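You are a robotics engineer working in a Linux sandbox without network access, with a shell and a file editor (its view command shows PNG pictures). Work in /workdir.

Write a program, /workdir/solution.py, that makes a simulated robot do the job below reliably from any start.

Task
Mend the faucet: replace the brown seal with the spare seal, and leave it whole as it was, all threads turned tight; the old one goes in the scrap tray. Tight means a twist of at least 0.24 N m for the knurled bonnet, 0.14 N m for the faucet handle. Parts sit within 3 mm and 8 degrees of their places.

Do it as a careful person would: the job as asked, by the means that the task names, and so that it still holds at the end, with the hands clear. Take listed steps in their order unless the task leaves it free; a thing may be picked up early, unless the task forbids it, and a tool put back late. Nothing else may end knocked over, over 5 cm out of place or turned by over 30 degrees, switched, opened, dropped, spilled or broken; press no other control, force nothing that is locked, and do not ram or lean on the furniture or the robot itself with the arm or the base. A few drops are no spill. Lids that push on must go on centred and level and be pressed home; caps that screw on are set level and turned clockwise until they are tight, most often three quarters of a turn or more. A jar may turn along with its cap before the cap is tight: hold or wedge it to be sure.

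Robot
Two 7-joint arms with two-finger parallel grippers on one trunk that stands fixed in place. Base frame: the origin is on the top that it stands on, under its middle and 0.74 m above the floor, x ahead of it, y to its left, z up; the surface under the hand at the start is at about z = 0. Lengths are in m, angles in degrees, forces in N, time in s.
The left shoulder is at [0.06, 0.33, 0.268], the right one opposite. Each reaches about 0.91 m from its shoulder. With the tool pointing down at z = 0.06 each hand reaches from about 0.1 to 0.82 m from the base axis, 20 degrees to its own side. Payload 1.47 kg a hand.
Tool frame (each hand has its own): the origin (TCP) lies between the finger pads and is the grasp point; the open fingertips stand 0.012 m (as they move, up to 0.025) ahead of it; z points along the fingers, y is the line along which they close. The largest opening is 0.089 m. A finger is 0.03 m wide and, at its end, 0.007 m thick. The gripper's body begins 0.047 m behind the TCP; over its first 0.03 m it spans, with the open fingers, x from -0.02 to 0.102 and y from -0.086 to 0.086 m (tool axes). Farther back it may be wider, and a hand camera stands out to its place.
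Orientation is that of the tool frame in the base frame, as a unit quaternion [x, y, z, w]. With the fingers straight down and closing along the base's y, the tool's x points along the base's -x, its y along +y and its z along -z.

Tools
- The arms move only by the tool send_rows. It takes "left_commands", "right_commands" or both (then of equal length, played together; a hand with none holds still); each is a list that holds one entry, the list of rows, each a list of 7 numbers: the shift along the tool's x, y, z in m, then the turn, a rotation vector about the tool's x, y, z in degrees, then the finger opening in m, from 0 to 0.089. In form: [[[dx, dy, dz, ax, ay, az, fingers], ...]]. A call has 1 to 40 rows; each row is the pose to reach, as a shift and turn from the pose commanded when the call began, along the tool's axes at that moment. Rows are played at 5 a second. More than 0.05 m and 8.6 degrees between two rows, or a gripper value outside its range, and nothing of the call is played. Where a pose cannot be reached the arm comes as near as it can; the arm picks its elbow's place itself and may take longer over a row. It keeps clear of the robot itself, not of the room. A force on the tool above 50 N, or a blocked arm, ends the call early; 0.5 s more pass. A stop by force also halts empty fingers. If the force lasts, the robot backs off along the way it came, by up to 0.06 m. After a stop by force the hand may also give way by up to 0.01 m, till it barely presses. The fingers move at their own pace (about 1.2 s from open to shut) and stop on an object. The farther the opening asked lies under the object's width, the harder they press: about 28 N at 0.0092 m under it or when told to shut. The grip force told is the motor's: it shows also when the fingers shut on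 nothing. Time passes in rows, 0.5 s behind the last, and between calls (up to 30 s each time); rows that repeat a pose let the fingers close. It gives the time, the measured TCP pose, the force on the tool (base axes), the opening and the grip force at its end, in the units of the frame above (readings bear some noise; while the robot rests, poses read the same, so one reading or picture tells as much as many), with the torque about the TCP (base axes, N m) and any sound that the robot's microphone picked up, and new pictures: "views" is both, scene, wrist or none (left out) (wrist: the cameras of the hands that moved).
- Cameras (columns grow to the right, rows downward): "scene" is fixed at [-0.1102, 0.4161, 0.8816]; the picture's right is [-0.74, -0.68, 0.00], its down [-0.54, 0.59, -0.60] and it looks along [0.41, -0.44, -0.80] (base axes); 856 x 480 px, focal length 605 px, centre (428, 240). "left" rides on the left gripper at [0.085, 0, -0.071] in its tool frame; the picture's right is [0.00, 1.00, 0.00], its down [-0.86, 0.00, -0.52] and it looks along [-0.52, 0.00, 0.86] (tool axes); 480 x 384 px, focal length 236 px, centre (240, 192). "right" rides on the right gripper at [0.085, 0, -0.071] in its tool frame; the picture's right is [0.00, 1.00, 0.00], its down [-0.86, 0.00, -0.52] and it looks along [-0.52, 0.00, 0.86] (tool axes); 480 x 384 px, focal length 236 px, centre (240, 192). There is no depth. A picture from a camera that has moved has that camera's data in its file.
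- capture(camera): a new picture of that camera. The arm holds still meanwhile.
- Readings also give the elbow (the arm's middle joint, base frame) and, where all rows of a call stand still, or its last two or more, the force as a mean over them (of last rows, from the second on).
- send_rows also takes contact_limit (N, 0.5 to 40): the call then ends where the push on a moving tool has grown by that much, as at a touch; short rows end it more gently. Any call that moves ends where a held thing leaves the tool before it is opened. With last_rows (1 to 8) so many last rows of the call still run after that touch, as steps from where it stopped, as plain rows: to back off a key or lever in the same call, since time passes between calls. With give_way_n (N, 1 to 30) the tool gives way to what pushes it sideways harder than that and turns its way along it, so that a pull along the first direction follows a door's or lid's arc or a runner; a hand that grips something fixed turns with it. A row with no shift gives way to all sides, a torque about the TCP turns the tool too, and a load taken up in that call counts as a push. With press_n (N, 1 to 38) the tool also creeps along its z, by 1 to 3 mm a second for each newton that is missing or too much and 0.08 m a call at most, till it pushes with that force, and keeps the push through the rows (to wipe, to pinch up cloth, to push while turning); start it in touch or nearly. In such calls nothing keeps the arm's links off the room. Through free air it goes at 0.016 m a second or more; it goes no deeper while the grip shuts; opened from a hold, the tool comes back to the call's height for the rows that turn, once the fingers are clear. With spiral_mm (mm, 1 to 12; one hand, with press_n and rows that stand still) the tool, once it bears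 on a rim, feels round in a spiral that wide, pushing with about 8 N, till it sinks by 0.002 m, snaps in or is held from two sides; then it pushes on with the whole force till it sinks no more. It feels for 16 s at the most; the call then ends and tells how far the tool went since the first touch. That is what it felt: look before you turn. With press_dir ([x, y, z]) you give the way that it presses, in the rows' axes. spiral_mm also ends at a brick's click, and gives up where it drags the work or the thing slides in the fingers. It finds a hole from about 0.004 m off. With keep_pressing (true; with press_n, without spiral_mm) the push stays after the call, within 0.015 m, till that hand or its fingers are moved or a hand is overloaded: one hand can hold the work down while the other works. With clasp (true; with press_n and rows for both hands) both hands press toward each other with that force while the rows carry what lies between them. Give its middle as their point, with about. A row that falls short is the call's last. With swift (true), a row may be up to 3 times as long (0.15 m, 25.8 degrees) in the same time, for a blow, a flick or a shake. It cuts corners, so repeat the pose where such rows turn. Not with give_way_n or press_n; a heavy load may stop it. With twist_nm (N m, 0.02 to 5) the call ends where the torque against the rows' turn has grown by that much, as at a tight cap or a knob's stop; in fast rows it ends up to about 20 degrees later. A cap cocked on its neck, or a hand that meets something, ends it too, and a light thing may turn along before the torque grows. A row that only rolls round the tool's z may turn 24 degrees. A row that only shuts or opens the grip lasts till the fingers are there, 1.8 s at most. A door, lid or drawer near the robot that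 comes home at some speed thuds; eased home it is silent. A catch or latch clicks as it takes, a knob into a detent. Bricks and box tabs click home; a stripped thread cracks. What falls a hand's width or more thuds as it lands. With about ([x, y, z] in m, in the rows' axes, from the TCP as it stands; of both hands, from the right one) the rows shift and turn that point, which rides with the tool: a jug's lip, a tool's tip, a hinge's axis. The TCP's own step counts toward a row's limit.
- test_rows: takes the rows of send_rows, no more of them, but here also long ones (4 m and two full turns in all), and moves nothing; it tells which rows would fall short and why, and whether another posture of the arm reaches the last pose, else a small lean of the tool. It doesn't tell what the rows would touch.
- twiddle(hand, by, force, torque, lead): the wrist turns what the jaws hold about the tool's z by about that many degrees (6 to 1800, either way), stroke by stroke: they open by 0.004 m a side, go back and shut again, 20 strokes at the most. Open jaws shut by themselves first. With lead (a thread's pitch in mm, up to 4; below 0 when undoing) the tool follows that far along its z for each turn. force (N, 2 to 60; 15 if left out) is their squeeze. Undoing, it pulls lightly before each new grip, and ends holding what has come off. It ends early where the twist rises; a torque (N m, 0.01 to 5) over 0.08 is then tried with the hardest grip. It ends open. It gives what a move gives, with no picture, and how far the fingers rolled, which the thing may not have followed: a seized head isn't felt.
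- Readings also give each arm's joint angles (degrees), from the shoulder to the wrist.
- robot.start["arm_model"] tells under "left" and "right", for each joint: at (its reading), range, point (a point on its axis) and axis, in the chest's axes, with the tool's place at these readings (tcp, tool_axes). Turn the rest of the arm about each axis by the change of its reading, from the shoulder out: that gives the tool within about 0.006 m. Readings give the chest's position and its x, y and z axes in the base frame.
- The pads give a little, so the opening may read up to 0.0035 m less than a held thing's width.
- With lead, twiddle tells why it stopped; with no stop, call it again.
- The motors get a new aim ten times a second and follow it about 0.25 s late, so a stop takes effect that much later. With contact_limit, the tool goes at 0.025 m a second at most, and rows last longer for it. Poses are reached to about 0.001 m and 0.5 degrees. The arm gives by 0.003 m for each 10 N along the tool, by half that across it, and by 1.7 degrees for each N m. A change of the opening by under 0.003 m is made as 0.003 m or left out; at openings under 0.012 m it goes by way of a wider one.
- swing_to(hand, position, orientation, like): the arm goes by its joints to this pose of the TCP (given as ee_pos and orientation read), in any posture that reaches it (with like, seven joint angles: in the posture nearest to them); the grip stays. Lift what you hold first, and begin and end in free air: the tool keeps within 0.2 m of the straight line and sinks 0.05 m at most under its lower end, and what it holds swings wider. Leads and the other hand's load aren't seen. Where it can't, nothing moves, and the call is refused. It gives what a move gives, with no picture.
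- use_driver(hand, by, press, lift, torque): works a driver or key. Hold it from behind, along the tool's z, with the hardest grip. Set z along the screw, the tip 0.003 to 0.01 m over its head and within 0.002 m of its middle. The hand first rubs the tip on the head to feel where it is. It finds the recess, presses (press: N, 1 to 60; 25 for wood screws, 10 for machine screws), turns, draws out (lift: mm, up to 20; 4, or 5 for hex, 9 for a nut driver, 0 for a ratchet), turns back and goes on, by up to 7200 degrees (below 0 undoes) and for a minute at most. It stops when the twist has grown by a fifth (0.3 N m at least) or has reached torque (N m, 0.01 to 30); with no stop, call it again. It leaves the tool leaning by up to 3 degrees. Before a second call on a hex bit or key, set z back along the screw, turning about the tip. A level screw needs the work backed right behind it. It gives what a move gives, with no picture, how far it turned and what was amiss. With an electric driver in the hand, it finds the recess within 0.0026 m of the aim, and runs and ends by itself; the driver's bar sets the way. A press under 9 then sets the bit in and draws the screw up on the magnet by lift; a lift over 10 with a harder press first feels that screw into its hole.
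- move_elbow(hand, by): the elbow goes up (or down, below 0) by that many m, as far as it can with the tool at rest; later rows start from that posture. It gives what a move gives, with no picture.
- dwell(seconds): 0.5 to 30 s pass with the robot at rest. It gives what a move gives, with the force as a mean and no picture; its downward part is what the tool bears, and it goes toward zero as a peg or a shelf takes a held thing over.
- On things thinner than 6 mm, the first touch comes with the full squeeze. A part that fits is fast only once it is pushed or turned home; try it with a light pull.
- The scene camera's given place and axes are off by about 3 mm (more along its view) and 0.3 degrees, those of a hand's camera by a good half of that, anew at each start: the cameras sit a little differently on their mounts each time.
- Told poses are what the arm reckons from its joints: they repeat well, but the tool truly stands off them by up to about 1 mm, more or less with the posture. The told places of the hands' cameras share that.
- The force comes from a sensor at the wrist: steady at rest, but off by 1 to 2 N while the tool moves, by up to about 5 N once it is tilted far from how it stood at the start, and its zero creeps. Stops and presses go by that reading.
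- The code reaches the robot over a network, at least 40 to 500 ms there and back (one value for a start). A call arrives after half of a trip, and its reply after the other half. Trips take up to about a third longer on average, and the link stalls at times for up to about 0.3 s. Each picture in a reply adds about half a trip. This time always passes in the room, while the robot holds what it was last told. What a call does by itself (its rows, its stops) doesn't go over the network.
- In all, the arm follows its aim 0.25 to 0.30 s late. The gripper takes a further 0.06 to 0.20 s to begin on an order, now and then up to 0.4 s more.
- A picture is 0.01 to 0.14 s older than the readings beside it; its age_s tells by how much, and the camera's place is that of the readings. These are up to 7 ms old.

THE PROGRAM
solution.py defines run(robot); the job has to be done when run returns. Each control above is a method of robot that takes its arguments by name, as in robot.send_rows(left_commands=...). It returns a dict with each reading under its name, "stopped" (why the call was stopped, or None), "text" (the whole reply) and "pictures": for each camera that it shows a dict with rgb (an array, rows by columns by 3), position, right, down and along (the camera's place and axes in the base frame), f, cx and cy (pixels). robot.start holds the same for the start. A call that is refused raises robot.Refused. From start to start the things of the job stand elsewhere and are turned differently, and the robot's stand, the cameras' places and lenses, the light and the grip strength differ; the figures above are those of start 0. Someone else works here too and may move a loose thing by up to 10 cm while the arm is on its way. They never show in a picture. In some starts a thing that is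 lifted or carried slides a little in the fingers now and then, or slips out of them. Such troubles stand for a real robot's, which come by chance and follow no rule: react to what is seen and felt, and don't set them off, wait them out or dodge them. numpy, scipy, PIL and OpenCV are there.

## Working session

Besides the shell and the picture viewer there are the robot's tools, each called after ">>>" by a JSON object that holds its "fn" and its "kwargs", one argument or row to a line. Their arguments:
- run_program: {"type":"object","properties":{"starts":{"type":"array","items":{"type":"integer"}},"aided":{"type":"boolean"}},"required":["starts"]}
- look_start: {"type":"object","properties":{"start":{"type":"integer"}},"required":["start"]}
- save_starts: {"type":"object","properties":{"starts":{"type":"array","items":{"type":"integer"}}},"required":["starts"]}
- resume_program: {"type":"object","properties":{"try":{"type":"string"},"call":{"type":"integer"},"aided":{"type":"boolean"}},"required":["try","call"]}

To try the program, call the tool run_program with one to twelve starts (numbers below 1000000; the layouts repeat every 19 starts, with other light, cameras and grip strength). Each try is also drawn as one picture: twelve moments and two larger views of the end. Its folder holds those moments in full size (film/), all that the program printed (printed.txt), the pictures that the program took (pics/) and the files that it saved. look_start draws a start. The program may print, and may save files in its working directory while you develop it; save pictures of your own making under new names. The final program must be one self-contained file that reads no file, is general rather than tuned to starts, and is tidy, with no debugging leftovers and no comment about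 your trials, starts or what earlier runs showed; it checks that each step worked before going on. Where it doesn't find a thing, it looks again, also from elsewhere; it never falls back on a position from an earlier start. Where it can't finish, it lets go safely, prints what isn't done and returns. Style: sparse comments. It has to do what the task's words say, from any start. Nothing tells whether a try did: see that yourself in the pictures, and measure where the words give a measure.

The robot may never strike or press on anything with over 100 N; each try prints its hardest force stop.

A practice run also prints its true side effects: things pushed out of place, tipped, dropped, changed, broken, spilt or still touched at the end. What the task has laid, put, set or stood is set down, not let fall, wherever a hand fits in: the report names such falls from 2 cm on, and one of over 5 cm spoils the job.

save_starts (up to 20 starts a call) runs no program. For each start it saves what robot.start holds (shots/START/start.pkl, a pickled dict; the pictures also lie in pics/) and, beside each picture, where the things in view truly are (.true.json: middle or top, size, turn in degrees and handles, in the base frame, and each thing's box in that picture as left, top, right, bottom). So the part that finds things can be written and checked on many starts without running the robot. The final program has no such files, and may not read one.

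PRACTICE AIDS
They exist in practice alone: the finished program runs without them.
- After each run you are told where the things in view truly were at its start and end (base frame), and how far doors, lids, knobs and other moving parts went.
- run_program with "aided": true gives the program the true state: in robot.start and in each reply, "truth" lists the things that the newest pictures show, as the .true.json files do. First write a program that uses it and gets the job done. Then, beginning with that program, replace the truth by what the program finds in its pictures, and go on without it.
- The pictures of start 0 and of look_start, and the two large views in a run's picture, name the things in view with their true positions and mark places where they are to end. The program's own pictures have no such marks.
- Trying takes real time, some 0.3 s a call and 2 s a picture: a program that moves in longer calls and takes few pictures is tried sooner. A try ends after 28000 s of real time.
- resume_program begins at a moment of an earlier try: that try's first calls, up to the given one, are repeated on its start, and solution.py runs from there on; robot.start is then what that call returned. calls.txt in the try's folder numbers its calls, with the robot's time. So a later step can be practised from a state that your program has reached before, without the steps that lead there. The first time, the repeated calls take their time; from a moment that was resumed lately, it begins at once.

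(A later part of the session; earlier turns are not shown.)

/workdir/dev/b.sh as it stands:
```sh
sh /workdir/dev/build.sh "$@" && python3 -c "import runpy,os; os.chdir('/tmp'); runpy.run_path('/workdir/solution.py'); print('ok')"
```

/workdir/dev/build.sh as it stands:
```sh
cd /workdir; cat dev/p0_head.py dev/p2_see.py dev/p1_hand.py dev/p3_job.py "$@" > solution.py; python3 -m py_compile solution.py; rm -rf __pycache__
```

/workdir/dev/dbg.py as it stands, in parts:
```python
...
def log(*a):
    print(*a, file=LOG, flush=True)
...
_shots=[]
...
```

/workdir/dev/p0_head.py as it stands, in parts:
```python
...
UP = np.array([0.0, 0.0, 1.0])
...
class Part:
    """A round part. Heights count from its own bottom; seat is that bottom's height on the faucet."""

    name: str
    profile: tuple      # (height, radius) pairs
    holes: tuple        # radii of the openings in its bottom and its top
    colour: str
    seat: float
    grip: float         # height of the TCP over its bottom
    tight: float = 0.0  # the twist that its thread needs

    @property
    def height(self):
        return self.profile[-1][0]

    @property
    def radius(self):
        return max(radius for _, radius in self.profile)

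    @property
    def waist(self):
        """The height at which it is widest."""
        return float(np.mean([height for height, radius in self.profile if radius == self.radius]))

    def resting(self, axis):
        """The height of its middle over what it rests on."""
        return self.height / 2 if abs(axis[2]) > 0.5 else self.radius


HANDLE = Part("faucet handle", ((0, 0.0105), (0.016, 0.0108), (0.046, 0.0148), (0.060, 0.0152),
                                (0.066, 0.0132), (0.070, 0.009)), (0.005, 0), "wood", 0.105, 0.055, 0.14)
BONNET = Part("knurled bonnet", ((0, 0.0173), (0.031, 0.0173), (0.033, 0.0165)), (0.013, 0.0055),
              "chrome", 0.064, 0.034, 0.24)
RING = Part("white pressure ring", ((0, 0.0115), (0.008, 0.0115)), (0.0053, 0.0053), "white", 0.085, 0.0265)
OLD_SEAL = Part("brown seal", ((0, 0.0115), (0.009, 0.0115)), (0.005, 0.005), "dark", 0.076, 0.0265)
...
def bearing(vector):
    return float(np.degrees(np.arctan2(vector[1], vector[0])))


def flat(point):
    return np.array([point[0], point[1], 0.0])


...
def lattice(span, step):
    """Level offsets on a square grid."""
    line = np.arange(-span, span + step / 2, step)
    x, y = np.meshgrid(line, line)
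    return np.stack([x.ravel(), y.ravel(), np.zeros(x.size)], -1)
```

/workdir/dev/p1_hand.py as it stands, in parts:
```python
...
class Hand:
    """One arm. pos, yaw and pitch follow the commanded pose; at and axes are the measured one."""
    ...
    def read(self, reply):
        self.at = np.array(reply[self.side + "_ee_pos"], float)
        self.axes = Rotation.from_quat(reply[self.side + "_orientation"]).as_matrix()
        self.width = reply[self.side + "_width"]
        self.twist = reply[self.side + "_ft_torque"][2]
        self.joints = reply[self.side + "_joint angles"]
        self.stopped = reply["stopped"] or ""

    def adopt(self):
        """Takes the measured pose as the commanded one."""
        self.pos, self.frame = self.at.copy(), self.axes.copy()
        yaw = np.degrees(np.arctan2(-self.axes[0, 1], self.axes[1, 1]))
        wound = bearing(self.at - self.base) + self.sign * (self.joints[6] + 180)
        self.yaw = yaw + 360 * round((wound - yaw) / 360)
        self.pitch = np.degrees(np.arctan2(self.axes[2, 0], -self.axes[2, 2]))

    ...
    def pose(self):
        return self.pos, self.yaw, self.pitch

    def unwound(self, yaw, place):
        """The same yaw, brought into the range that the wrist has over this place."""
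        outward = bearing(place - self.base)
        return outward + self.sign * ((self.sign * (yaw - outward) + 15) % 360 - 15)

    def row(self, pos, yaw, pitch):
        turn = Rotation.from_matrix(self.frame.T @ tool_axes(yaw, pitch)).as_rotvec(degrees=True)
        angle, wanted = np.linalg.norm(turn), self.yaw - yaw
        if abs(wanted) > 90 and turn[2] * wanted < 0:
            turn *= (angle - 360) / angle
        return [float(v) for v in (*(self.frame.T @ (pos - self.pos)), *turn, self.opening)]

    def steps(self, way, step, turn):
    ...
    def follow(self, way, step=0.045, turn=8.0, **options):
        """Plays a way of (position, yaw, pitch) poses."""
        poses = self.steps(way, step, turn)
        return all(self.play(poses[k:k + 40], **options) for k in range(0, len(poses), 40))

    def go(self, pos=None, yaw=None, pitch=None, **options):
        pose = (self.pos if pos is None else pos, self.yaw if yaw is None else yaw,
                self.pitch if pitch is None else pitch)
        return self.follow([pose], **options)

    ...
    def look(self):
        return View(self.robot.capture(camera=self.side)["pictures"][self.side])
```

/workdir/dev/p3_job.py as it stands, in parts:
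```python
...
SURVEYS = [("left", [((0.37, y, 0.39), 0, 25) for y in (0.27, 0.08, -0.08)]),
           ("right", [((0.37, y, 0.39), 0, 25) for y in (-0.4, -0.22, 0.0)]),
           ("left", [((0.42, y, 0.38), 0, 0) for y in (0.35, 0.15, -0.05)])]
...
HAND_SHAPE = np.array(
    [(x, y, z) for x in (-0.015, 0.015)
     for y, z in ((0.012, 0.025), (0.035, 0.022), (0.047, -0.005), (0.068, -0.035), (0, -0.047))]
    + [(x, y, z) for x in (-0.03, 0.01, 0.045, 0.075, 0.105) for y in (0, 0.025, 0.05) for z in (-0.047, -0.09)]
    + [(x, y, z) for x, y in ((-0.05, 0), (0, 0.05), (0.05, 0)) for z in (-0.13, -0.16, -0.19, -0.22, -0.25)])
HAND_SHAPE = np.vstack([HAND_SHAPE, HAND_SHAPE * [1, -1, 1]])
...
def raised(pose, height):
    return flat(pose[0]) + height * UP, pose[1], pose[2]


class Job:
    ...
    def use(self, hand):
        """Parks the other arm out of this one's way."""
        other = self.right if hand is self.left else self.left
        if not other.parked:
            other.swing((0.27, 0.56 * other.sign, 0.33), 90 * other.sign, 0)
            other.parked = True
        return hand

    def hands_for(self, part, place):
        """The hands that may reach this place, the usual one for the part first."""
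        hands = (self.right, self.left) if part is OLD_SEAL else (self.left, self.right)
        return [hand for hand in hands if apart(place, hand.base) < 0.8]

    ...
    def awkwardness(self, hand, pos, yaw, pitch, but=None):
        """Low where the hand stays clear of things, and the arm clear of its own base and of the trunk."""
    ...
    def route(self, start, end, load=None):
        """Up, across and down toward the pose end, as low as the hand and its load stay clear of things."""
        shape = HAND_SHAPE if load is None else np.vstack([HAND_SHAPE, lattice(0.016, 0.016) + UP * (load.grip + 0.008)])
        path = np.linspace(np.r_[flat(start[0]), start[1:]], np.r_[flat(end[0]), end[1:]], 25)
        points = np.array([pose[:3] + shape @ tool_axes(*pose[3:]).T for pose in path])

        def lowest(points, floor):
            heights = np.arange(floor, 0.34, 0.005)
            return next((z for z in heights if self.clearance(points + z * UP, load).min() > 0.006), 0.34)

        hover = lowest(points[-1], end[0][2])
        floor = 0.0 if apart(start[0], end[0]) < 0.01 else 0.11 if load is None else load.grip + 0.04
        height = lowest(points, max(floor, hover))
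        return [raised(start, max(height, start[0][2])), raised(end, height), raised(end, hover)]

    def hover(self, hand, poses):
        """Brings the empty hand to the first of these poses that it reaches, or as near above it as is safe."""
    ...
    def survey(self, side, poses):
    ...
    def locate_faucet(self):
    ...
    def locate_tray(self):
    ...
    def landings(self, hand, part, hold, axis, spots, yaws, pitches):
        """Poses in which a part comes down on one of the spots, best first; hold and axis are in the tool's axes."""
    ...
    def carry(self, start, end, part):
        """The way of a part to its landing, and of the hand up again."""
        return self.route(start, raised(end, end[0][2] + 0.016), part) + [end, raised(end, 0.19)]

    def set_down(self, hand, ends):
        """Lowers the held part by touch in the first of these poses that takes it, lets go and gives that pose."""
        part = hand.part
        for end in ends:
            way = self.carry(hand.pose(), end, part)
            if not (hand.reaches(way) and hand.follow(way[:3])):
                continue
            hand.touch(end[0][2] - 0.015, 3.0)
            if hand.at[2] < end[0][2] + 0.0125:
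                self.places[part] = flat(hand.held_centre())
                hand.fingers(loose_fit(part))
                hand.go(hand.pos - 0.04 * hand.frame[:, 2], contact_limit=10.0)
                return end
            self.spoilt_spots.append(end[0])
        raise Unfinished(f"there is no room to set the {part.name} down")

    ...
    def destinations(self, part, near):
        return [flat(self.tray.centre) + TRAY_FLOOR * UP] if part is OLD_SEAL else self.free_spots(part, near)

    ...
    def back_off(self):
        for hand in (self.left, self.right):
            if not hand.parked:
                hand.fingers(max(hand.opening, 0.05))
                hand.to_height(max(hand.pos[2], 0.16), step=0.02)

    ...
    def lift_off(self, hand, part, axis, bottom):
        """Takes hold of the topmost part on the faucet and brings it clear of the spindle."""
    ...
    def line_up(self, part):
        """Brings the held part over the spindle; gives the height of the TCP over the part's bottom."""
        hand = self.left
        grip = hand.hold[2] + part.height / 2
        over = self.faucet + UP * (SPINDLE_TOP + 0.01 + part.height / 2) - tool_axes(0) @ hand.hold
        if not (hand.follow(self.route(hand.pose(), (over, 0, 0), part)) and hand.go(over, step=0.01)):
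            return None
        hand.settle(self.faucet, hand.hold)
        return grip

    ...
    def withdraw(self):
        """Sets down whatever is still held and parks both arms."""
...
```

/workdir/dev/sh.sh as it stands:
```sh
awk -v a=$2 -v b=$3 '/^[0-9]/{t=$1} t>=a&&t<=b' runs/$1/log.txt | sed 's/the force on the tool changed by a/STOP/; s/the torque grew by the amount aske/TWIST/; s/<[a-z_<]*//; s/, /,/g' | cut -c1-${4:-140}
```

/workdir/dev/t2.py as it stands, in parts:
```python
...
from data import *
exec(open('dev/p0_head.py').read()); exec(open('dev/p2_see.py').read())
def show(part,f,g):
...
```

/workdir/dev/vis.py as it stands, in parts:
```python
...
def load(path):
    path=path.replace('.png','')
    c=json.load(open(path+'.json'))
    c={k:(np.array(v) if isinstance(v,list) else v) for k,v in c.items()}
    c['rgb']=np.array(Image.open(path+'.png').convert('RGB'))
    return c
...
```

>>> {"fn": "run_program", "kwargs": {
  "starts": [58,60,61,62,64,65,68,69,70,71,73,74],
  "aided": true
}}

```text
start 58: the program ran to its end; ended at 901 s after 429 calls; force stops 0; side effects: none; picture: runs/035_start58/film.png
truly, at the start (base frame, m): spare seal middle [0.301, 0.137, 0.015], turned 17.0 degrees; knurled bonnet middle [0.27, -0.105, 0.08], turned -90.0 degrees; faucet handle middle [0.27, -0.105, 0.14], turned -90.0 degrees; scrap top [0.29, -0.405, 0.004], turned -90.0 degrees; faucet leaflet middle [0.566, -0.174, 0.133], turned -88.0 degrees; scrap tray middle [0.29, -0.405, 0.01], turned -90.0 degrees
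truly, at the end (base frame, m): knurled bonnet middle [0.27, -0.105, 0.081], turned 102.0 degrees; faucet handle middle [0.27, -0.105, 0.14], turned -140.0 degrees; brown seal middle [0.29, -0.41, 0.009], turned -120.0 degrees; scrap top [0.29, -0.405, 0.004], turned -90.0 degrees; scrap tray middle [0.29, -0.405, 0.01], turned -90.0 degrees
The faucet is mended.

start 60: the program ran to its end; ended at 327 s after 204 calls; force stops 0; side effects: none; picture: runs/035_start60/film.png
truly, at the start (base frame, m): spare seal middle [0.314, 0.136, 0.005], turned -137.0 degrees; knurled bonnet middle [0.22, 0.045, 0.08], turned -90.0 degrees; faucet handle middle [0.22, 0.045, 0.14], turned -90.0 degrees; scrap top [0.24, -0.255, 0.004], turned -90.0 degrees; faucet leaflet middle [0.528, -0.016, 0.133], turned -83.0 degrees
truly, at the end (base frame, m): knurled bonnet middle [0.361, -0.013, 0.017], turned 105.0 degrees; faucet handle middle [0.223, -0.11, 0.035], turned -89.0 degrees; scrap top [0.24, -0.255, 0.004], turned -90.0 degrees; scrap tray middle [0.24, -0.255, 0.01], turned -90.0 degrees
Stopped: there is no room to set the knurled bonnet down. Not done: take the knurled bonnet off, take the white pressure ring off, put the brown seal in the scrap tray, put the spare seal on, put the white pressure ring on, put the knurled bonnet on, put the faucet handle on.

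start 61: the program ran to its end; ended at 754 s after 431 calls; force stops 0; side effects: none; picture: runs/035_start61/film.png
truly, at the start (base frame, m): spare seal middle [0.112, 0.116, 0.005], turned 72.0 degrees; knurled bonnet middle [0.27, -0.005, 0.08], turned -90.0 degrees; faucet handle middle [0.27, -0.005, 0.14], turned -90.0 degrees; scrap top [0.29, -0.305, 0.004], turned -90.0 degrees; scrap tray middle [0.29, -0.305, 0.01], turned -90.0 degrees; faucet leaflet middle [0.532, -0.025, 0.133], turned -72.0 degrees
truly, at the end (base frame, m): knurled bonnet middle [0.27, -0.005, 0.081], turned 106.0 degrees; faucet handle middle [0.27, -0.005, 0.14], turned -82.0 degrees; brown seal middle [0.29, -0.305, 0.009], turned -90.0 degrees; scrap top [0.29, -0.305, 0.004], turned -90.0 degrees; scrap tray middle [0.29, -0.305, 0.01], turned -90.0 degrees
The faucet is mended.

start 62: the program ran to its end; ended at 990 s after 499 calls; force stops 0; side effects: none; picture: runs/035_start62/film.png
truly, at the start (base frame, m): spare seal middle [0.337, 0.159, 0.005], turned 84.0 degrees; knurled bonnet middle [0.22, -0.055, 0.08], turned -90.0 degrees; faucet handle middle [0.22, -0.055, 0.14], turned -90.0 degrees; scrap top [0.24, -0.355, 0.004], turned -90.0 degrees; faucet leaflet middle [0.556, -0.017, 0.133], turned -90.0 degrees; scrap tray middle [0.24, -0.355, 0.01], turned -90.0 degrees
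truly, at the end (base frame, m): knurled bonnet middle [0.22, -0.055, 0.081], turned 101.0 degrees; faucet handle middle [0.22, -0.055, 0.14], turned -97.0 degrees; brown seal middle [0.235, -0.354, 0.009], turned -150.0 degrees; scrap top [0.24, -0.355, 0.004], turned -90.0 degrees; tin beaker middle [0.33, 0.8, 0.058], turned -90.0 degrees; scrap tray middle [0.24, -0.355, 0.01], turned -90.0 degrees; tin beaker middle [0.33, 0.895, 0.058], turned -90.0 degrees
The faucet is mended.

start 64: the program ran to its end; ended at 787 s after 435 calls; force stops 0; side effects: none; picture: runs/035_start64/film.png
truly, at the start (base frame, m): spare seal middle [0.364, 0.126, 0.005], turned -84.0 degrees; knurled bonnet middle [0.22, 0.045, 0.08], turned -90.0 degrees; faucet handle middle [0.22, 0.045, 0.14], turned -90.0 degrees; scrap top [0.24, -0.255, 0.004], turned -90.0 degrees; faucet leaflet middle [0.528, -0.022, 0.133], turned -100.0 degrees; scrap tray middle [0.24, -0.255, 0.01], turned -90.0 degrees
truly, at the end (base frame, m): knurled bonnet middle [0.22, 0.045, 0.081], turned 104.0 degrees; faucet handle middle [0.22, 0.045, 0.14], turned -82.0 degrees; tin beaker middle [0.33, 0.9, 0.058], turned -90.0 degrees; scrap tray middle [0.24, -0.255, 0.01], turned -90.0 degrees
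The faucet is mended.

start 65: the program ran to its end; ended at 1005 s after 489 calls; force stops 0; side effects: none; picture: runs/035_start65/film.png
truly, at the start (base frame, m): spare seal middle [0.396, 0.304, 0.005], turned 122.0 degrees; knurled bonnet middle [0.27, -0.005, 0.08], turned -90.0 degrees; faucet handle middle [0.27, -0.005, 0.14], turned -90.0 degrees; scrap top [0.29, -0.305, 0.004], turned -90.0 degrees; faucet leaflet middle [0.544, -0.015, 0.133], turned -83.0 degrees; scrap tray middle [0.29, -0.305, 0.01], turned -90.0 degrees
truly, at the end (base frame, m): knurled bonnet middle [0.27, -0.005, 0.08], turned 82.0 degrees; faucet handle middle [0.27, -0.005, 0.14], turned -86.0 degrees; brown seal middle [0.29, -0.31, 0.009], turned -90.0 degrees; scrap top [0.29, -0.305, 0.004], turned -90.0 degrees; scrap tray middle [0.29, -0.305, 0.01], turned -90.0 degrees; tin beaker middle [0.38, 0.85, 0.058], turned -90.0 degrees
The faucet is mended.

start 68: the program ran to its end; ended at 815 s after 443 calls; force stops 0; side effects: none; picture: runs/035_start68/film.png
truly, at the start (base frame, m): spare seal middle [0.11, 0.23, 0.005], turned -112.0 degrees; knurled bonnet middle [0.27, -0.005, 0.08], turned -90.0 degrees; faucet handle middle [0.27, -0.005, 0.14], turned -90.0 degrees; scrap top [0.29, -0.305, 0.004], turned -90.0 degrees; faucet leaflet middle [0.584, 0.098, 0.133], turned -75.0 degrees; scrap tray middle [0.29, -0.305, 0.01], turned -90.0 degrees
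truly, at the end (base frame, m): knurled bonnet middle [0.27, -0.005, 0.081], turned 48.0 degrees; faucet handle middle [0.27, -0.005, 0.14], turned -82.0 degrees; brown seal middle [0.29, -0.31, 0.009], turned -90.0 degrees; scrap top [0.29, -0.305, 0.004], turned -90.0 degrees; scrap tray middle [0.29, -0.305, 0.01], turned -90.0 degrees; tin beaker middle [0.38, 0.85, 0.058], turned -90.0 degrees
The faucet is mended.

start 69: the program ran to its end; ended at 830 s after 425 calls; force stops 0; side effects: none; picture: runs/035_start69/film.png
truly, at the start (base frame, m): spare seal middle [0.375, 0.146, 0.005], turned -59.0 degrees; knurled bonnet middle [0.27, 0.045, 0.08], turned -90.0 degrees; faucet handle middle [0.27, 0.045, 0.14], turned -90.0 degrees; scrap top [0.29, -0.255, 0.004], turned -90.0 degrees; faucet leaflet middle [0.547, 0.102, 0.133], turned -93.0 degrees; scrap tray middle [0.29, -0.255, 0.01], turned -90.0 degrees
truly, at the end (base frame, m): knurled bonnet middle [0.27, 0.045, 0.081], turned 104.0 degrees; faucet handle middle [0.27, 0.045, 0.14], turned -80.0 degrees; brown seal middle [0.289, -0.26, 0.009], turned -90.0 degrees; scrap top [0.29, -0.255, 0.004], turned -90.0 degrees; scrap tray middle [0.29, -0.255, 0.01], turned -90.0 degrees
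The faucet is mended.

start 70: the program ran to its end; ended at 997 s after 484 calls; force stops 0; side effects: none; picture: runs/035_start70/film.png
truly, at the start (base frame, m): spare seal middle [0.301, 0.049, 0.015], turned -135.0 degrees; knurled bonnet middle [0.27, -0.055, 0.08], turned -90.0 degrees; faucet handle middle [0.27, -0.055, 0.14], turned -90.0 degrees; scrap top [0.29, -0.355, 0.004], turned -90.0 degrees; faucet leaflet middle [0.564, 0.014, 0.133], turned -96.0 degrees; scrap tray middle [0.29, -0.355, 0.01], turned -90.0 degrees
truly, at the end (base frame, m): knurled bonnet middle [0.27, -0.055, 0.081], turned 46.0 degrees; faucet handle middle [0.27, -0.055, 0.14], turned -131.0 degrees; brown seal middle [0.29, -0.356, 0.009], turned -90.0 degrees; scrap top [0.29, -0.355, 0.004], turned -90.0 degrees; scrap tray middle [0.29, -0.355, 0.01], turned -90.0 degrees
The faucet is mended.

start 71: the program ran to its end; ended at 827 s after 435 calls; force stops 0; side effects: none; picture: runs/035_start71/film.png
truly, at the start (base frame, m): spare seal middle [0.31, 0.078, 0.005], turned -45.0 degrees; knurled bonnet middle [0.22, -0.055, 0.08], turned -90.0 degrees; faucet handle middle [0.22, -0.055, 0.14], turned -90.0 degrees; scrap top [0.24, -0.355, 0.004], turned -90.0 degrees; faucet leaflet middle [0.565, -0.001, 0.133], turned -90.0 degrees
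truly, at the end (base frame, m): knurled bonnet middle [0.22, -0.055, 0.081], turned 105.0 degrees; faucet handle middle [0.22, -0.055, 0.14], turned -99.0 degrees; brown seal middle [0.24, -0.349, 0.009], turned -150.0 degrees; scrap top [0.24, -0.355, 0.004], turned -90.0 degrees; scrap tray middle [0.24, -0.355, 0.01], turned -90.0 degrees
The faucet is mended.

start 73: the program ran to its end; ended at 944 s after 512 calls; force stops 0; side effects: none; picture: runs/035_start73/film.png
truly, at the start (base frame, m): spare seal middle [0.3, 0.315, 0.015], turned -34.0 degrees; knurled bonnet middle [0.27, 0.045, 0.08], turned -90.0 degrees; faucet handle middle [0.27, 0.045, 0.14], turned -90.0 degrees; scrap top [0.29, -0.255, 0.004], turned -90.0 degrees; faucet leaflet middle [0.542, -0.022, 0.133], turned -99.0 degrees
truly, at the end (base frame, m): knurled bonnet middle [0.27, 0.045, 0.081], turned 108.0 degrees; faucet handle middle [0.27, 0.045, 0.14], turned -75.0 degrees; brown seal middle [0.29, -0.255, 0.009], turned -90.0 degrees; scrap top [0.29, -0.255, 0.004], turned -90.0 degrees; scrap tray middle [0.29, -0.255, 0.01], turned -90.0 degrees
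The faucet is mended.

start 74: the program ran to its end; ended at 902 s after 440 calls; force stops 0; side effects: none; picture: runs/035_start74/film.png
truly, at the start (base frame, m): spare seal middle [0.22, 0.217, 0.005], turned 44.0 degrees; knurled bonnet middle [0.27, 0.095, 0.08], turned -90.0 degrees; faucet handle middle [0.27, 0.095, 0.14], turned -90.0 degrees; scrap top [0.29, -0.205, 0.004], turned -90.0 degrees; faucet leaflet middle [0.571, 0.0, 0.133], turned -94.0 degrees; scrap tray middle [0.29, -0.205, 0.01], turned -90.0 degrees
truly, at the end (base frame, m): knurled bonnet middle [0.27, 0.095, 0.081], turned 104.0 degrees; faucet handle middle [0.27, 0.095, 0.14], turned -81.0 degrees; brown seal middle [0.289, -0.205, 0.009], turned -114.0 degrees; scrap top [0.29, -0.205, 0.004], turned -90.0 degrees
The faucet is mended.
```

```bash
cd /workdir; cp solution.py dev/v2_dbg.py; python3 dev/ov.py runs/035_*; tail -22 runs/035_start60/log.txt | cut -c1-200
```

```text
035_start58 901 fa0.56 85:survey 88:shift pushx0t1 f0.3 slipx1t0 f0.1 slipx1t0 f4.5 tw0.43 f0.3 slipx1t0 f3.7 tw0.23 f-0.5 
035_start60 327 fa0.73 71:survey 73:shift 
035_start61 754 fa0.67 70:shift pushx0t8 f-0.1 slipx2t0 f0.0 slipx1t0 f4.7 tw0.39 f0.0 slipx1t0 f3.4 tw0.23 f-1.1 
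035_start62 989 fa0.69 76:survey 79:shift 110:shift 128:spare0.04@369,116,12/0.99,0.1,0.0 140:survey 144:shift 158:SOUND 162:spare0.11@278,-170,12/0.98,0.21,0.0 174:survey 178:shift pushx0t1 f0.1 slipx1t0 f0.1 slipx1t0 f4.6 tw0.49 f0.0 slipx1t0 f3.4 tw0.19 f-1.0 
035_start64 787 fa0.69 71:survey 73:shift pushx0t1 f-0.3 slipx1t0 f-0.1 slipx1t0 f4.6 tw0.42 f0.1 slipx4t1 f3.7 tw0.23 f-1.3 
035_start65 1004 fa0.67 84:survey 89:shift 108:spare0.04@421,305,12/0.99,-0.1,0.0 120:survey 125:shift 139:shift pushFAILx0t2 pushx0t1 f0.9 slipx2t0 f0.8 slipx2t1 f11.7 tw0.36 f0.8 slipx1t0 f4.5 tw0.23 f-0.5 
035_start68 815 fa0.66 71:survey 76:shift pushx0t4 f0.2 slipx1t0 f0.1 slipx1t0 f4.5 tw0.45 f-0.2 slipx1t0 f3.7 tw0.24 f-1.2 
035_start69 829 fa0.68 75:survey 78:shift pushx0t4 f-0.2 slipx1t0 f0.0 slipx1t0 f4.6 tw0.42 f0.2 slipx1t0 f3.5 tw0.24 f-1.1 
035_start70 997 fa0.66 86:survey 88:shift 504:spare0.06@187,152,12/-0.99,0.16,0.0 516:survey 521:shift 571:DROP@push_on f0.0 slipx1t0 f0.1 slipx1t0 f4.3 tw0.35 f0.0 slipx1t0 f3.3 tw0.2 f-0.9 
035_start71 826 fa0.66 77:survey 79:shift pushx0t1 f0.0 slipx1t0 f-0.4 slipx1t0 f4.1 tw0.37 f-0.2 slipx1t0 f3.7 tw0.21 f-1.4 
035_start73 943 fa0.67 73:survey 77:shift 99:shift pushx0t1 f0.5 slipx1t0 f0.6 slipx1t0 f4.9 tw0.36 f0.5 slipFAILx16t4 slipx1t0 f4.3 tw0.22 f-0.3 
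035_start74 901 fa0.66 82:survey 85:shift pushx0t1 f-0.8 slipx1t0 f-0.9 slipx3t0 f3.5 tw0.35 f-0.7 slipx1t0 f2.6 tw0.21 f-2.1 
289.5 l to_height<touch<lift_off [220.3, 44.9, 158.1] y-0 w34.8 F[0.3, 0.2, -1.3] t0.0  | knurl [220, 45, 140] y92 t0
293.0 l set_down<put_away<take_off [347.1, -83.6, 50.2] y-0 w33.5 F[0.3, -1.6, 2.0] t-0.01  | knurl [349, -84, 17] y105 t0
294.0 l to_height<touch<set_down [347.0, -83.1, 50.1] y-0 w33.5 F[0.0, -0.1, 1.1] t0.0 the force on the tool changed by a
296.1 l set_down<put_away<take_off [382.8, -65.0, 50.1] y-0 w33.5 F[-0.4, 0.5, 0.3] t0.0  | knurl [385, -66, 17] y105 t0
297.2 l to_height<touch<set_down [383.0, -65.0, 49.9] y-0 w33.5 F[0.2, 0.4, -0.1] t0.01 the force on the tool changed by a
298.7 l set_down<put_away<take_off [346.8, -126.4, 50.6] y-0 w33.5 F[0.4, 0.1, -0.9] t-0.01  | knurl [349, -127, 17] y105 t0
299.8 l to_height<touch<set_down [347.3, -125.9, 49.9] y-0 w33.5 F[0.1, 0.1, 0.3] t0.0 the force on the tool changed by a
302.3 l set_down<put_away<take_off [377.7, 163.3, 50.6] y-0 w33.5 F[0.5, 0.0, -0.9] t0.0  | knurl [380, 163, 18] y105 t0
303.4 l to_height<touch<set_down [377.1, 162.8, 49.7] y-0 w33.5 F[0.2, 0.0, 0.1] t0.0 the force on the tool changed by a | knurl [380, 162, 17] y105 t0
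305.9 l set_down<put_away<take_off [322.9, 275.7, 51.0] y-0 w33.5 F[0.1, -0.3, -1.3] t0.01  | knurl [326, 276, 18] y105 t0
307.0 l to_height<touch<set_down [323.5, 275.5, 49.3] y-0 w33.5 F[0.2, 0.1, 0.3] t0.0 the force on the tool changed by a | knurl [326, 275, 17] y105 t0
310.9 l set_down<put_away<take_off [335.4, -166.9, 49.1] y-0 w33.5 F[0.2, -0.5, 0.3] t0.0  | knurl [337, -168, 17] y105 t0
311.9 l to_height<touch<set_down [335.5, -166.8, 48.9] y-0 w33.5 F[0.6, -0.3, 0.0] t-0.01 the force on the tool changed by a
314.3 l set_down<put_away<take_off [383.0, -107.3, 50.8] y-0 w33.5 F[0.4, 0.2, -1.3] t0.01  | knurl [385, -108, 18] y105 t0
315.4 l to_height<touch<set_down [382.8, -108.4, 48.6] y-0 w33.5 F[0.4, -0.3, -0.2] t0.0 the force on the tool changed by a | knurl [385, -109, 17] y105 t0
317.3 l set_down<put_away<take_off [358.4, -11.6, 50.1] y-0 w33.5 F[0.2, 0.0, -1.4] t0.01  | knurl [360, -12, 18] y105 t0
318.4 l to_height<touch<set_down [359.2, -12.5, 48.5] y-0 w33.5 F[0.3, -0.4, -0.2] t0.01 the force on the tool changed by a | knurl [361, -13, 17] y105 t0
319.4 l to_height<touch<withdraw [359.1, -12.4, 48.5] y-0 w33.5 F[0.0, 0.4, 0.5] t0.01 the force on the tool changed by a
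321.1 l fingers<back_off<withdraw [359.1, -12.4, 48.5] y-0 w50.4 F[0.2, -0.1, -0.1] t0.01 
322.9 l to_height<back_off<withdraw [358.2, -12.1, 160.0] y-0 w50.4 F[0.1, -0.1, 0.2] t0.0 
324.2 l to_height<swing<use [359.5, -11.8, 279.8] y-0 w50.4 F[0.4, 0.0, 0.1] t0.01 
327.3 l swing<use<withdraw [270.3, 559.4, 330.0] y90 w50.4 F[0.3, -0.1, 0.0] t0.01 
```

```bash
cd /workdir; sh dev/sh.sh 035_start62 78 200 170
```

```text
79.5 l hover [336.4,159.8,140.3] y-0 w60.2 F[0.0,0.0,0.4] t0.0 
  # find_loose spare seal 0.99 [336.4,158.0,4.5] ax[0.0,0.0,1.0] lv0.0 0.1s
== shift spare seal
89.5 l shift [336.4,158.0,60.5] y-75 w42.9 F[0.2,0.0,0.3] t0.01 
92.3 l to_height [336.7,157.4,24.0] y-75 w42.9 F[-0.5,-0.3,0.9] t0.01 STOP
93.3 l to_height [336.5,157.4,26.0] y-75 w42.9 F[0.0,-0.2,0.2] t0.0 
95.6 l fingers [336.0,157.8,26.1] y-75 w15.4 F[0.1,-0.1,0.9] t0.0  | spare [336,159,5] y83 t0
96.8 l to_height [336.5,157.4,33.9] y-75 w15.4 F[-0.2,-0.1,-0.2] t0.0  | spare [336,159,12] y83 t0
104.4 l set_down [347.6,92.6,76.6] y34 w0.0 F[-0.1,-0.1,-0.1] t0.0 the held thing left the tool; the  | spare [345,96,5] y-151 t0
105.8 l fingers [347.6,92.5,76.5] y34 w49.9 F[-0.1,-0.1,0.0] t0.01 
107.6 l to_height [347.5,92.4,159.8] y34 w49.9 F[-0.2,-0.1,-0.1] t0.0 
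== shift -> None
110.3 l hover [347.3,92.4,139.5] y-0 w60.2 F[-0.1,-0.1,0.2] t0.0 
  # find_loose spare seal 1.00 [344.0,94.6,4.5] ax[0.0,0.0,1.0] lv0.0 0.1s
== shift spare seal
113.5 l shift [343.4,94.0,60.7] y15 w42.9 F[-0.2,-0.2,0.3] t0.0 
116.2 l to_height [343.6,94.6,24.0] y15 w42.9 F[0.0,0.0,0.8] t0.01 STOP | spare [390,22,5] y-144 t0
117.2 l to_height [343.6,94.9,25.8] y15 w42.9 F[0.0,-0.2,-0.2] t0.01 
119.5 l fingers [343.8,94.8,25.9] y15 w0.0 F[-0.1,-0.2,-0.1] t0.0 
121.7 l fingers [343.7,94.8,25.9] y15 w43.2 F[-0.2,-0.1,-0.2] t0.01 
127.0 l to_height [343.8,94.7,137.0] y15 w43.2 F[0.0,-0.3,0.1] t0.0 
== shift -> None
128.9 l hover [344.1,94.8,139.8] y-0 w60.5 F[-0.1,-0.2,0.0] t0.0 
  # find_loose spare seal 0.04 [368.8,116.1,11.5] ax[0.99,0.1,0.0] lv0.0 0.1s
131.4 l fingers [344.1,94.8,139.7] y-0 w89.0 F[0.0,-0.2,-0.2] t0.0 
133.0 l to_height [343.7,95.0,279.7] y-0 w89.0 F[0.1,0.0,0.1] t0.0 
135.1 l swing [369.8,270.1,390.2] y0 w89.0 F[0.2,-0.1,0.0] t-0.01 
137.8 l swing [370.3,79.8,390.0] y0 w89.0 F[0.3,0.3,0.0] t0.01 
140.1 l swing [369.8,-79.9,389.9] y-0 w89.0 F[0.5,0.2,-0.1] t0.01 
  # likely_places spare seal[[0.39,0.021],[0.18,-0.183],[0.186,-0.099]] 0.0s
144.1 l hover [389.4,21.0,139.7] y0 w60.2 F[0.1,-0.1,0.3] t0.0 
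  # find_loose spare seal 0.99 [389.6,20.6,4.5] ax[0.0,0.0,1.0] lv0.0 0.1s
== shift spare seal
147.7 l shift [389.6,20.8,60.7] y-30 w42.9 F[0.0,0.0,0.3] t0.0 
150.5 l to_height [389.7,20.8,24.1] y-30 w42.9 F[0.0,-0.4,0.8] t-0.01 STOP
151.5 l to_height [389.4,20.9,26.0] y-30 w42.9 F[0.3,-0.2,0.3] t0.0 
153.5 l fingers [389.5,20.7,26.1] y-30 w15.4 F[0.3,-0.6,0.6] t0.0  | spare [390,21,5] y-143 t0
154.8 l to_height [389.4,20.9,34.2] y-30 w15.4 F[0.1,-0.1,0.0] t0.0  | spare [390,21,12] y-143 t0
158.0 l set_down [270.5,-197.2,133.0] y-0 w0.0 F[-0.2,-0.1,0.2] t0.0 the held thing left the tool; the heard: thud | spare [304,-136,5] y-122 t0
159.4 l fingers [270.5,-197.0,133.0] y-0 w49.9 F[-0.1,-0.2,0.2] t0.0 
160.7 l to_height [269.9,-197.1,160.4] y-0 w49.9 F[0.0,-0.2,-0.1] t0.0 
== shift -> None
162.8 l hover [270.0,-196.9,139.6] y-0 w60.2 F[0.2,-0.4,0.4] t0.0 
  # find_loose spare seal 0.11 [277.8,-169.8,11.5] ax[0.98,0.21,0.0] lv0.0 0.1s
165.2 l fingers [270.1,-196.9,139.8] y-0 w89.0 F[0.0,-0.2,0.4] t0.0 
166.8 l to_height [270.3,-197.0,280.5] y-0 w89.0 F[-0.2,-0.3,0.0] t0.0 
169.4 l swing [370.2,270.5,390.3] y-0 w89.0 F[0.4,0.0,0.1] t-0.01 
172.1 l swing [370.2,80.0,390.2] y0 w89.0 F[0.2,-0.1,0.1] t-0.01 
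174.4 l swing [370.2,-80.4,389.6] y-0 w89.0 F[0.2,0.4,0.3] t0.02 
  # likely_places spare seal[[0.303,-0.138],[0.18,-0.183],[0.186,-0.099]] 0.0s
178.2 l hover [302.6,-138.0,140.2] y-0 w60.2 F[0.0,-0.2,0.3] t0.0 
  # find_loose spare seal 0.99 [303.8,-137.2,4.5] ax[0.0,0.0,1.0] lv0.0 0.1s
== shift spare seal
184.2 l shift [303.6,-137.7,61.2] y120 w42.9 F[0.4,0.1,0.1] t0.0 
186.9 l to_height [303.9,-137.4,24.0] y120 w42.9 F[-0.2,0.0,1.0] t0.0 STOP
187.9 l to_height [304.0,-137.3,25.9] y120 w42.9 F[0.2,-0.2,-0.1] t0.0 
190.0 l fingers [304.0,-137.3,25.7] y120 w15.4 F[0.1,-0.1,0.2] t0.0  | spare [304,-137,5] y-127 t0
191.2 l to_height [303.9,-137.3,34.1] y120 w15.4 F[0.0,0.1,-0.3] t-0.01  | spare [304,-137,13] y-127 t0
195.9 l set_down [270.1,-198.6,42.6] y-0 w15.4 F[-0.3,-0.5,-0.2] t0.0  | spare [270,-199,21] y113 t0
198.0 l to_height [270.2,-198.3,25.8] y0 w15.4 F[-0.1,0.1,0.9] t0.0 STOP | spare [270,-198,5] y113 t0
199.8 l fingers [270.2,-198.3,25.8] y0 w38.7 F[0.0,-0.1,0.2] t0.0 
```

```bash
cd /workdir; awk '/== push_on spare/,/== push_on ->/' runs/035_start65/log.txt | cut -c1-170 | head -24; echo; awk '/== slip_on knurled/,/== screw_tight knurled/' runs/035_start65/log.txt | cut -c1-170; echo;  awk '/== take faucet/,/== slip_on -> False/' runs/035_start73/log.txt | cut -c1-170 | sed -n '1,26p'
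```

```text
== push_on spare seal
536.0 l to_height<touch<push_on [270.3, -4.9, 142.2] y-0 w20.5 F[-0.6, 0.4, 0.5] t-0.01 the force on the tool changed by a | spare [268, -6, 121] y123 t1
537.9 l to_height<push_on<mount [270.7, -5.4, 140.4] y-0 w20.5 F[-1.0, -0.2, 4.1] t0.0  | spare [268, -7, 120] y122 t2
540.3 l fingers<push_on<mount [270.3, -4.6, 139.4] y-0 w16.0 F[-1.4, 0.9, 3.7] t0.0  | spare [268, -6, 120] y113 t1
== push_on -> False
== push_on spare seal
581.5 l to_height<touch<push_on [270.1, -4.9, 140.9] y-0 w20.1 F[0.2, -0.2, -0.3] t-0.02 the force on the tool changed by a | spare [270, -5, 120] y113 t0
583.4 l to_height<push_on<mount [270.1, -5.3, 139.3] y-0 w20.9 F[-1.0, 2.0, 4.7] t-0.02  | spare [270, -5, 119] y113 t1
585.1 l fingers<push_on<mount [270.1, -5.3, 139.3] y-0 w21.3 F[-1.5, 2.6, 5.5] t-0.01 
594.0 l wring<push_on<mount [271.1, -5.6, 123.4] y45 w21.3 F[-2.1, 5.3, 10.7] t-0.06  | spare [270, -5, 103] y158 t1
599.8 l wring<push_on<mount [270.7, -5.5, 111.9] y0 w21.3 F[-3.5, 4.9, 11.5] t0.03  | spare [270, -6, 92] y113 t1
== push_on -> True

== slip_on knurled bonnet
695.5 l to_height<touch<slip_on [270.2, -5.0, 109.4] y-0 w35.0 F[0.0, 0.4, -0.9] t-0.01 the force on the tool changed by a | knurl [269, -5, 92] y92 t1
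697.0 l to_height<touch<thread_holds [270.4, -4.7, 117.4] y-0 w35.0 F[-0.8, 0.2, -0.9] t-0.02  | knurl [269, -5, 100] y92 t0
698.1 l slip_on<mount<put_on [270.3, -4.9, 117.1] y-0 w35.0 F[1.8, 0.5, -0.6] t-0.02  | knurl [269, -5, 99] y92 t0
700.1 l to_height<touch<slip_on [269.9, -5.4, 109.9] y-0 w35.0 F[0.0, 0.5, 0.9] t-0.01 the force on the tool changed by a | knurl [269, -5, 93] y92 t0
701.5 l to_height<touch<thread_holds [269.8, -4.9, 110.1] y-0 w35.0 F[-0.2, 0.1, -0.7] t-0.01 the force on the tool changed by a | knurl [269, -5, 93] y92 t1
702.6 l to_height<thread_holds<slip_on [269.9, -5.1, 111.0] y-0 w35.0 F[1.9, 0.3, -1.1] t-0.01 
== slip_on -> True
== feel_part knurled bonnet
704.5 l fingers<descend<feel_part [268.9, -5.4, 110.7] y-0 w50.5 F[-0.7, 0.4, 0.6] t-0.01  | knurl [270, -5, 91] y92 t3
705.5 l descend<feel_part<mount [270.0, -5.0, 110.9] y-0 w50.5 F[-0.6, 0.3, 0.5] t-0.01 
709.4 l to_height<touch<descend [270.0, -5.4, 181.5] y-0 w50.5 F[-0.7, 0.2, 0.5] t-0.01 
711.5 l fingers<descend<feel_part [270.1, -5.5, 181.6] y-0 w15.2 F[-0.6, 0.1, 0.5] t-0.02 
712.6 l descend<feel_part<mount [270.0, -5.5, 181.6] y-0 w15.2 F[-0.6, 0.1, 0.6] t-0.02 
715.7 l to_height<touch<descend [270.8, -5.2, 133.9] y-0 w15.2 F[-0.7, 0.2, 0.4] t-0.01 the force on the tool changed by a | knurl [270, -5, 85] y92 t0
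716.8 l to_height<feel_part<mount [270.6, -5.3, 138.1] y-0 w15.2 F[-0.6, 0.4, 0.3] t-0.03 
== feel_part -> 11.7
718.9 l fingers<descend<hold_on_faucet [270.6, -5.3, 138.0] y-0 w50.5 F[-0.7, 0.3, 0.4] t-0.02 
720.0 l descend<hold_on_faucet<put_on [270.6, -5.3, 138.0] y-0 w50.5 F[-0.8, 0.2, 0.4] t-0.03 
722.1 l to_height<touch<descend [270.7, -6.0, 110.0] y-0 w50.5 F[-0.6, 0.1, 0.8] t-0.03 
724.1 l fingers<grip<hold_on_faucet [270.3, -5.1, 109.7] y-0 w35.0 F[-0.4, 1.5, 0.9] t-0.02 
== screw_tight knurled bonnet

== take faucet handle
704.9 l hover<inspect<find [197.3, -86.1, 140.2] y0 w59.6 F[0.1, -0.2, 0.1] t0.0 
  # find_loose faucet handle 0.73 [196.5, -82.8, 35.0] ax[0.0, 0.0, 1.0] lv0.0 0.1s
707.4 l hover<take<mount [197.8, -85.3, 137.0] y0 w50.8 F[0.5, -0.2, 0.5] t0.01 
711.5 l to_height<touch<take [197.9, -85.3, 54.9] y0 w50.8 F[0.2, 0.1, 0.3] t0.01 
712.5 l settle<take<mount [197.8, -85.3, 55.0] y0 w50.8 F[0.2, -0.1, 0.4] t0.01 
713.5 l settle<take<mount [197.0, -84.2, 55.0] y0 w50.8 F[0.2, 0.0, 0.1] t0.0 
715.4 l fingers<grip<take [197.0, -84.2, 55.1] y0 w30.4 F[0.1, -0.1, 0.3] t0.01  | fauce [197, -84, 35] y-89 t0
== take -> [-0.3  -0.08 20.1 ]
718.0 l line_up<mount<put_on [269.4, 44.7, 196.1] y0 w30.4 F[0.3, -0.1, -0.4] t0.0  | fauce [269, 44, 165] y-89 t3
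719.1 l line_up<mount<put_on [269.9, 44.7, 182.6] y0 w30.4 F[-0.4, 0.8, 3.0] t0.01  | fauce [270, 44, 151] y-89 t3
== slip_on faucet handle
720.3 l to_height<touch<slip_on [270.1, 44.6, 182.5] y0 w30.4 F[-0.1, 0.2, 0.9] t0.01 the force on the tool changed by a
721.7 l to_height<touch<thread_holds [269.6, 44.2, 189.6] y0 w30.4 F[0.2, -0.1, -0.5] t0.0  | fauce [269, 43, 158] y-89 t3
722.6 l slip_on<mount<put_on [270.8, 45.6, 189.2] y0 w30.4 F[0.3, -0.2, -0.6] t0.0  | fauce [271, 45, 158] y-89 t3
724.5 l to_height<touch<slip_on [271.1, 45.4, 182.5] y0 w30.4 F[0.2, 0.3, 0.7] t0.01 the force on the tool changed by a | fauce [271, 45, 151] y-89 t3
725.8 l to_height<touch<thread_holds [271.0, 45.8, 189.5] y0 w30.4 F[0.3, -0.3, -0.6] t0.0  | fauce [271, 45, 158] y-89 t3
726.8 l slip_on<mount<put_on [269.7, 44.7, 189.1] y0 w30.4 F[0.1, -0.1, -0.5] t0.0  | fauce [269, 44, 158] y-89 t3
728.6 l to_height<touch<slip_on [270.1, 45.1, 182.4] y0 w30.4 F[0.2, 0.7, 0.7] t0.01 the force on the tool changed by a | fauce [270, 44, 151] y-89 t3
730.0 l to_height<touch<thread_holds [269.6, 45.1, 189.5] y0 w30.4 F[0.2, 0.1, -0.4] t0.0  | fauce [269, 45, 158] y-89 t3
731.0 l slip_on<mount<put_on [270.5, 44.0, 189.2] y0 w30.4 F[0.3, -0.1, -0.6] t0.0  | fauce [270, 43, 158] y-89 t3
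732.8 l to_height<touch<slip_on [270.8, 44.2, 182.5] y0 w30.4 F[0.4, 0.1, 0.8] t0.01 the force on the tool changed by a | fauce [270, 44, 151] y-89 t3
734.1 l to_height<touch<thread_holds [270.4, 44.1, 189.5] y0 w30.4 F[0.2, 0.3, -0.4] t-0.01  | fauce [270, 44, 158] y-89 t3
735.1 l slip_on<mount<put_on [269.2, 43.5, 189.9] y0 w30.4 F[0.3, 0.0, -0.5] t0.0  | fauce [269, 43, 159] y-89 t3
736.9 l to_height<touch<slip_on [269.6, 43.6, 182.3] y0 w30.4 F[0.2, 0.1, 0.8] t0.01 the force on the tool changed by a | fauce [269, 43, 151] y-89 t3
738.2 l to_height<touch<thread_holds [270.0, 43.9, 189.7] y0 w30.4 F[0.2, -0.1, -0.4] t0.01  | fauce [269, 43, 158] y-89 t3
```

```bash
cd /workdir; python3 - <<'E'
def sub(f,a,b):
    s=open(f).read(); assert s.count(a)==1,(f,a,s.count(a)); open(f,'w').write(s.replace(a,b))
sub('dev/p0_head.py','''    def resting(self, axis):''','''    @property
    def play(self):
        """How far it can slide down in the fingers and still be held."""
        return self.height - self.grip + 0.025

    def resting(self, axis):''')
J='dev/p3_job.py'
sub(J,'''        shape = HAND_SHAPE if load is None else np.vstack([HAND_SHAPE, lattice(0.016, 0.016) + UP * (load.grip + 0.008)])
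''','''        hang = load.grip + load.play if load else 0.0
        shape = np.vstack([HAND_SHAPE, lattice(0.016, 0.016) + UP * hang])
''')
sub(J,'''0.11 if load is None else load.grip + 0.04''','''hang + 0.03 if load else 0.11''')
sub(J,'''raised(end, end[0][2] + 0.016), part)''','''raised(end, end[0][2] + part.play + 0.008), part)''')
sub(J,'''if hand.at[2] < end[0][2] + 0.0125:''','''if hand.at[2] < end[0][2] + part.play + 0.005:''')
sub(J,'''        if not (hand.follow(self.route(hand.pose(), (over, 0, 0), part)) and hand.go(over, step=0.01)):
''','''        if not hand.follow(self.route(hand.pose(), (over, 0, 0), part)):
''')
E
cat > dev/x3.py <<'E'

# data gathering: drop every part on its way, then survey and look closely
_T={}
_look0=Hand.look
def _look2(self):
    v=_look0(self)
    for t in _shots[-1]["truth"] or []: _T[t["name"]]=t
    return v
def _who2():
    f=_sys._getframe(3); p=f.f_locals.get("part"); q=f.f_locals.get("place")
    return [f.f_code.co_name,p and p.name,None if q is None else [float(x) for x in q]]
Hand.look=_look2
def drop(job,hand,part,rng,spots):
    end=job.landings(hand,part,hand.hold,-UP,spots,[0],[0])
    end=end[rng.integers(min(len(end),5))]
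    poses=hand.steps(job.carry(hand.pose(),end,part)[:3],0.045,8.0)[:40]
    cut=int(rng.integers(1,len(poses)+1)); poses=(poses+[poses[-1]]*3)[:cut+3]
    rows=[hand.row(*p) for p in poses]
    for r in rows[cut:]: r[6]=0.05
    hand.read(hand.robot.send_rows(**{hand.side+"_commands":[rows]})); hand.adopt(); hand.part=None; hand.opening=0.05
    log("== SAB drop",part.name,np.round(poses[cut][0]*1000))
    job.back_off()
def run(robot):
    job=Job(robot); rng=np.random.default_rng(int(np.asarray(robot.start["pictures"]["left"]["rgb"]).sum()))
    job.locate_faucet(); job.locate_tray()
    for part in (HANDLE,BONNET,RING,OLD_SEAL):
        hand=job.right if part is OLD_SEAL else job.left
        spots=job.destinations(part,job.faucet)
        try:
            job.lift_off(job.use(hand),part,job.faucet,part.seat); job.mounted.remove(part)
            drop(job,hand,part,rng,spots)
        except Dropped:
            job.back_off(); break
    _T.clear()
    for s in SURVEYS: job.survey(*s)
    for part in (HANDLE,BONNET,RING,OLD_SEAL):
        if part.name in _T and _T[part.name]["centre"][2]>0:
            place=flat(_T[part.name]["centre"])+np.r_[rng.normal(0,.004,2),0]
            for hand in job.hands_for(part,place)[:1]:
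                inward=bearing(place-hand.base)+180
                poses=[(flat(place)+0.14*UP,hand.unwound(yaw,place),pitch) for yaw,pitch in [(t,0) for t in range(0,360,45)]+[(inward+t,p) for t in (-60,0,60,180) for p in (-25,25)]]
                poses.sort(key=lambda pose: job.awkwardness(hand,*pose)+abs(pose[2])/300)
                hand.opening=0.06
                for k in range(3):
                    if not job.hover(hand,poses): break
                    hand.look()
                    poses=[p for p in poses if abs((p[1]-hand.yaw+180)%360-180)>60]
    job.withdraw()
E
sh dev/b.sh dev/dbg.py dev/x3.py
```

```text
ok
```

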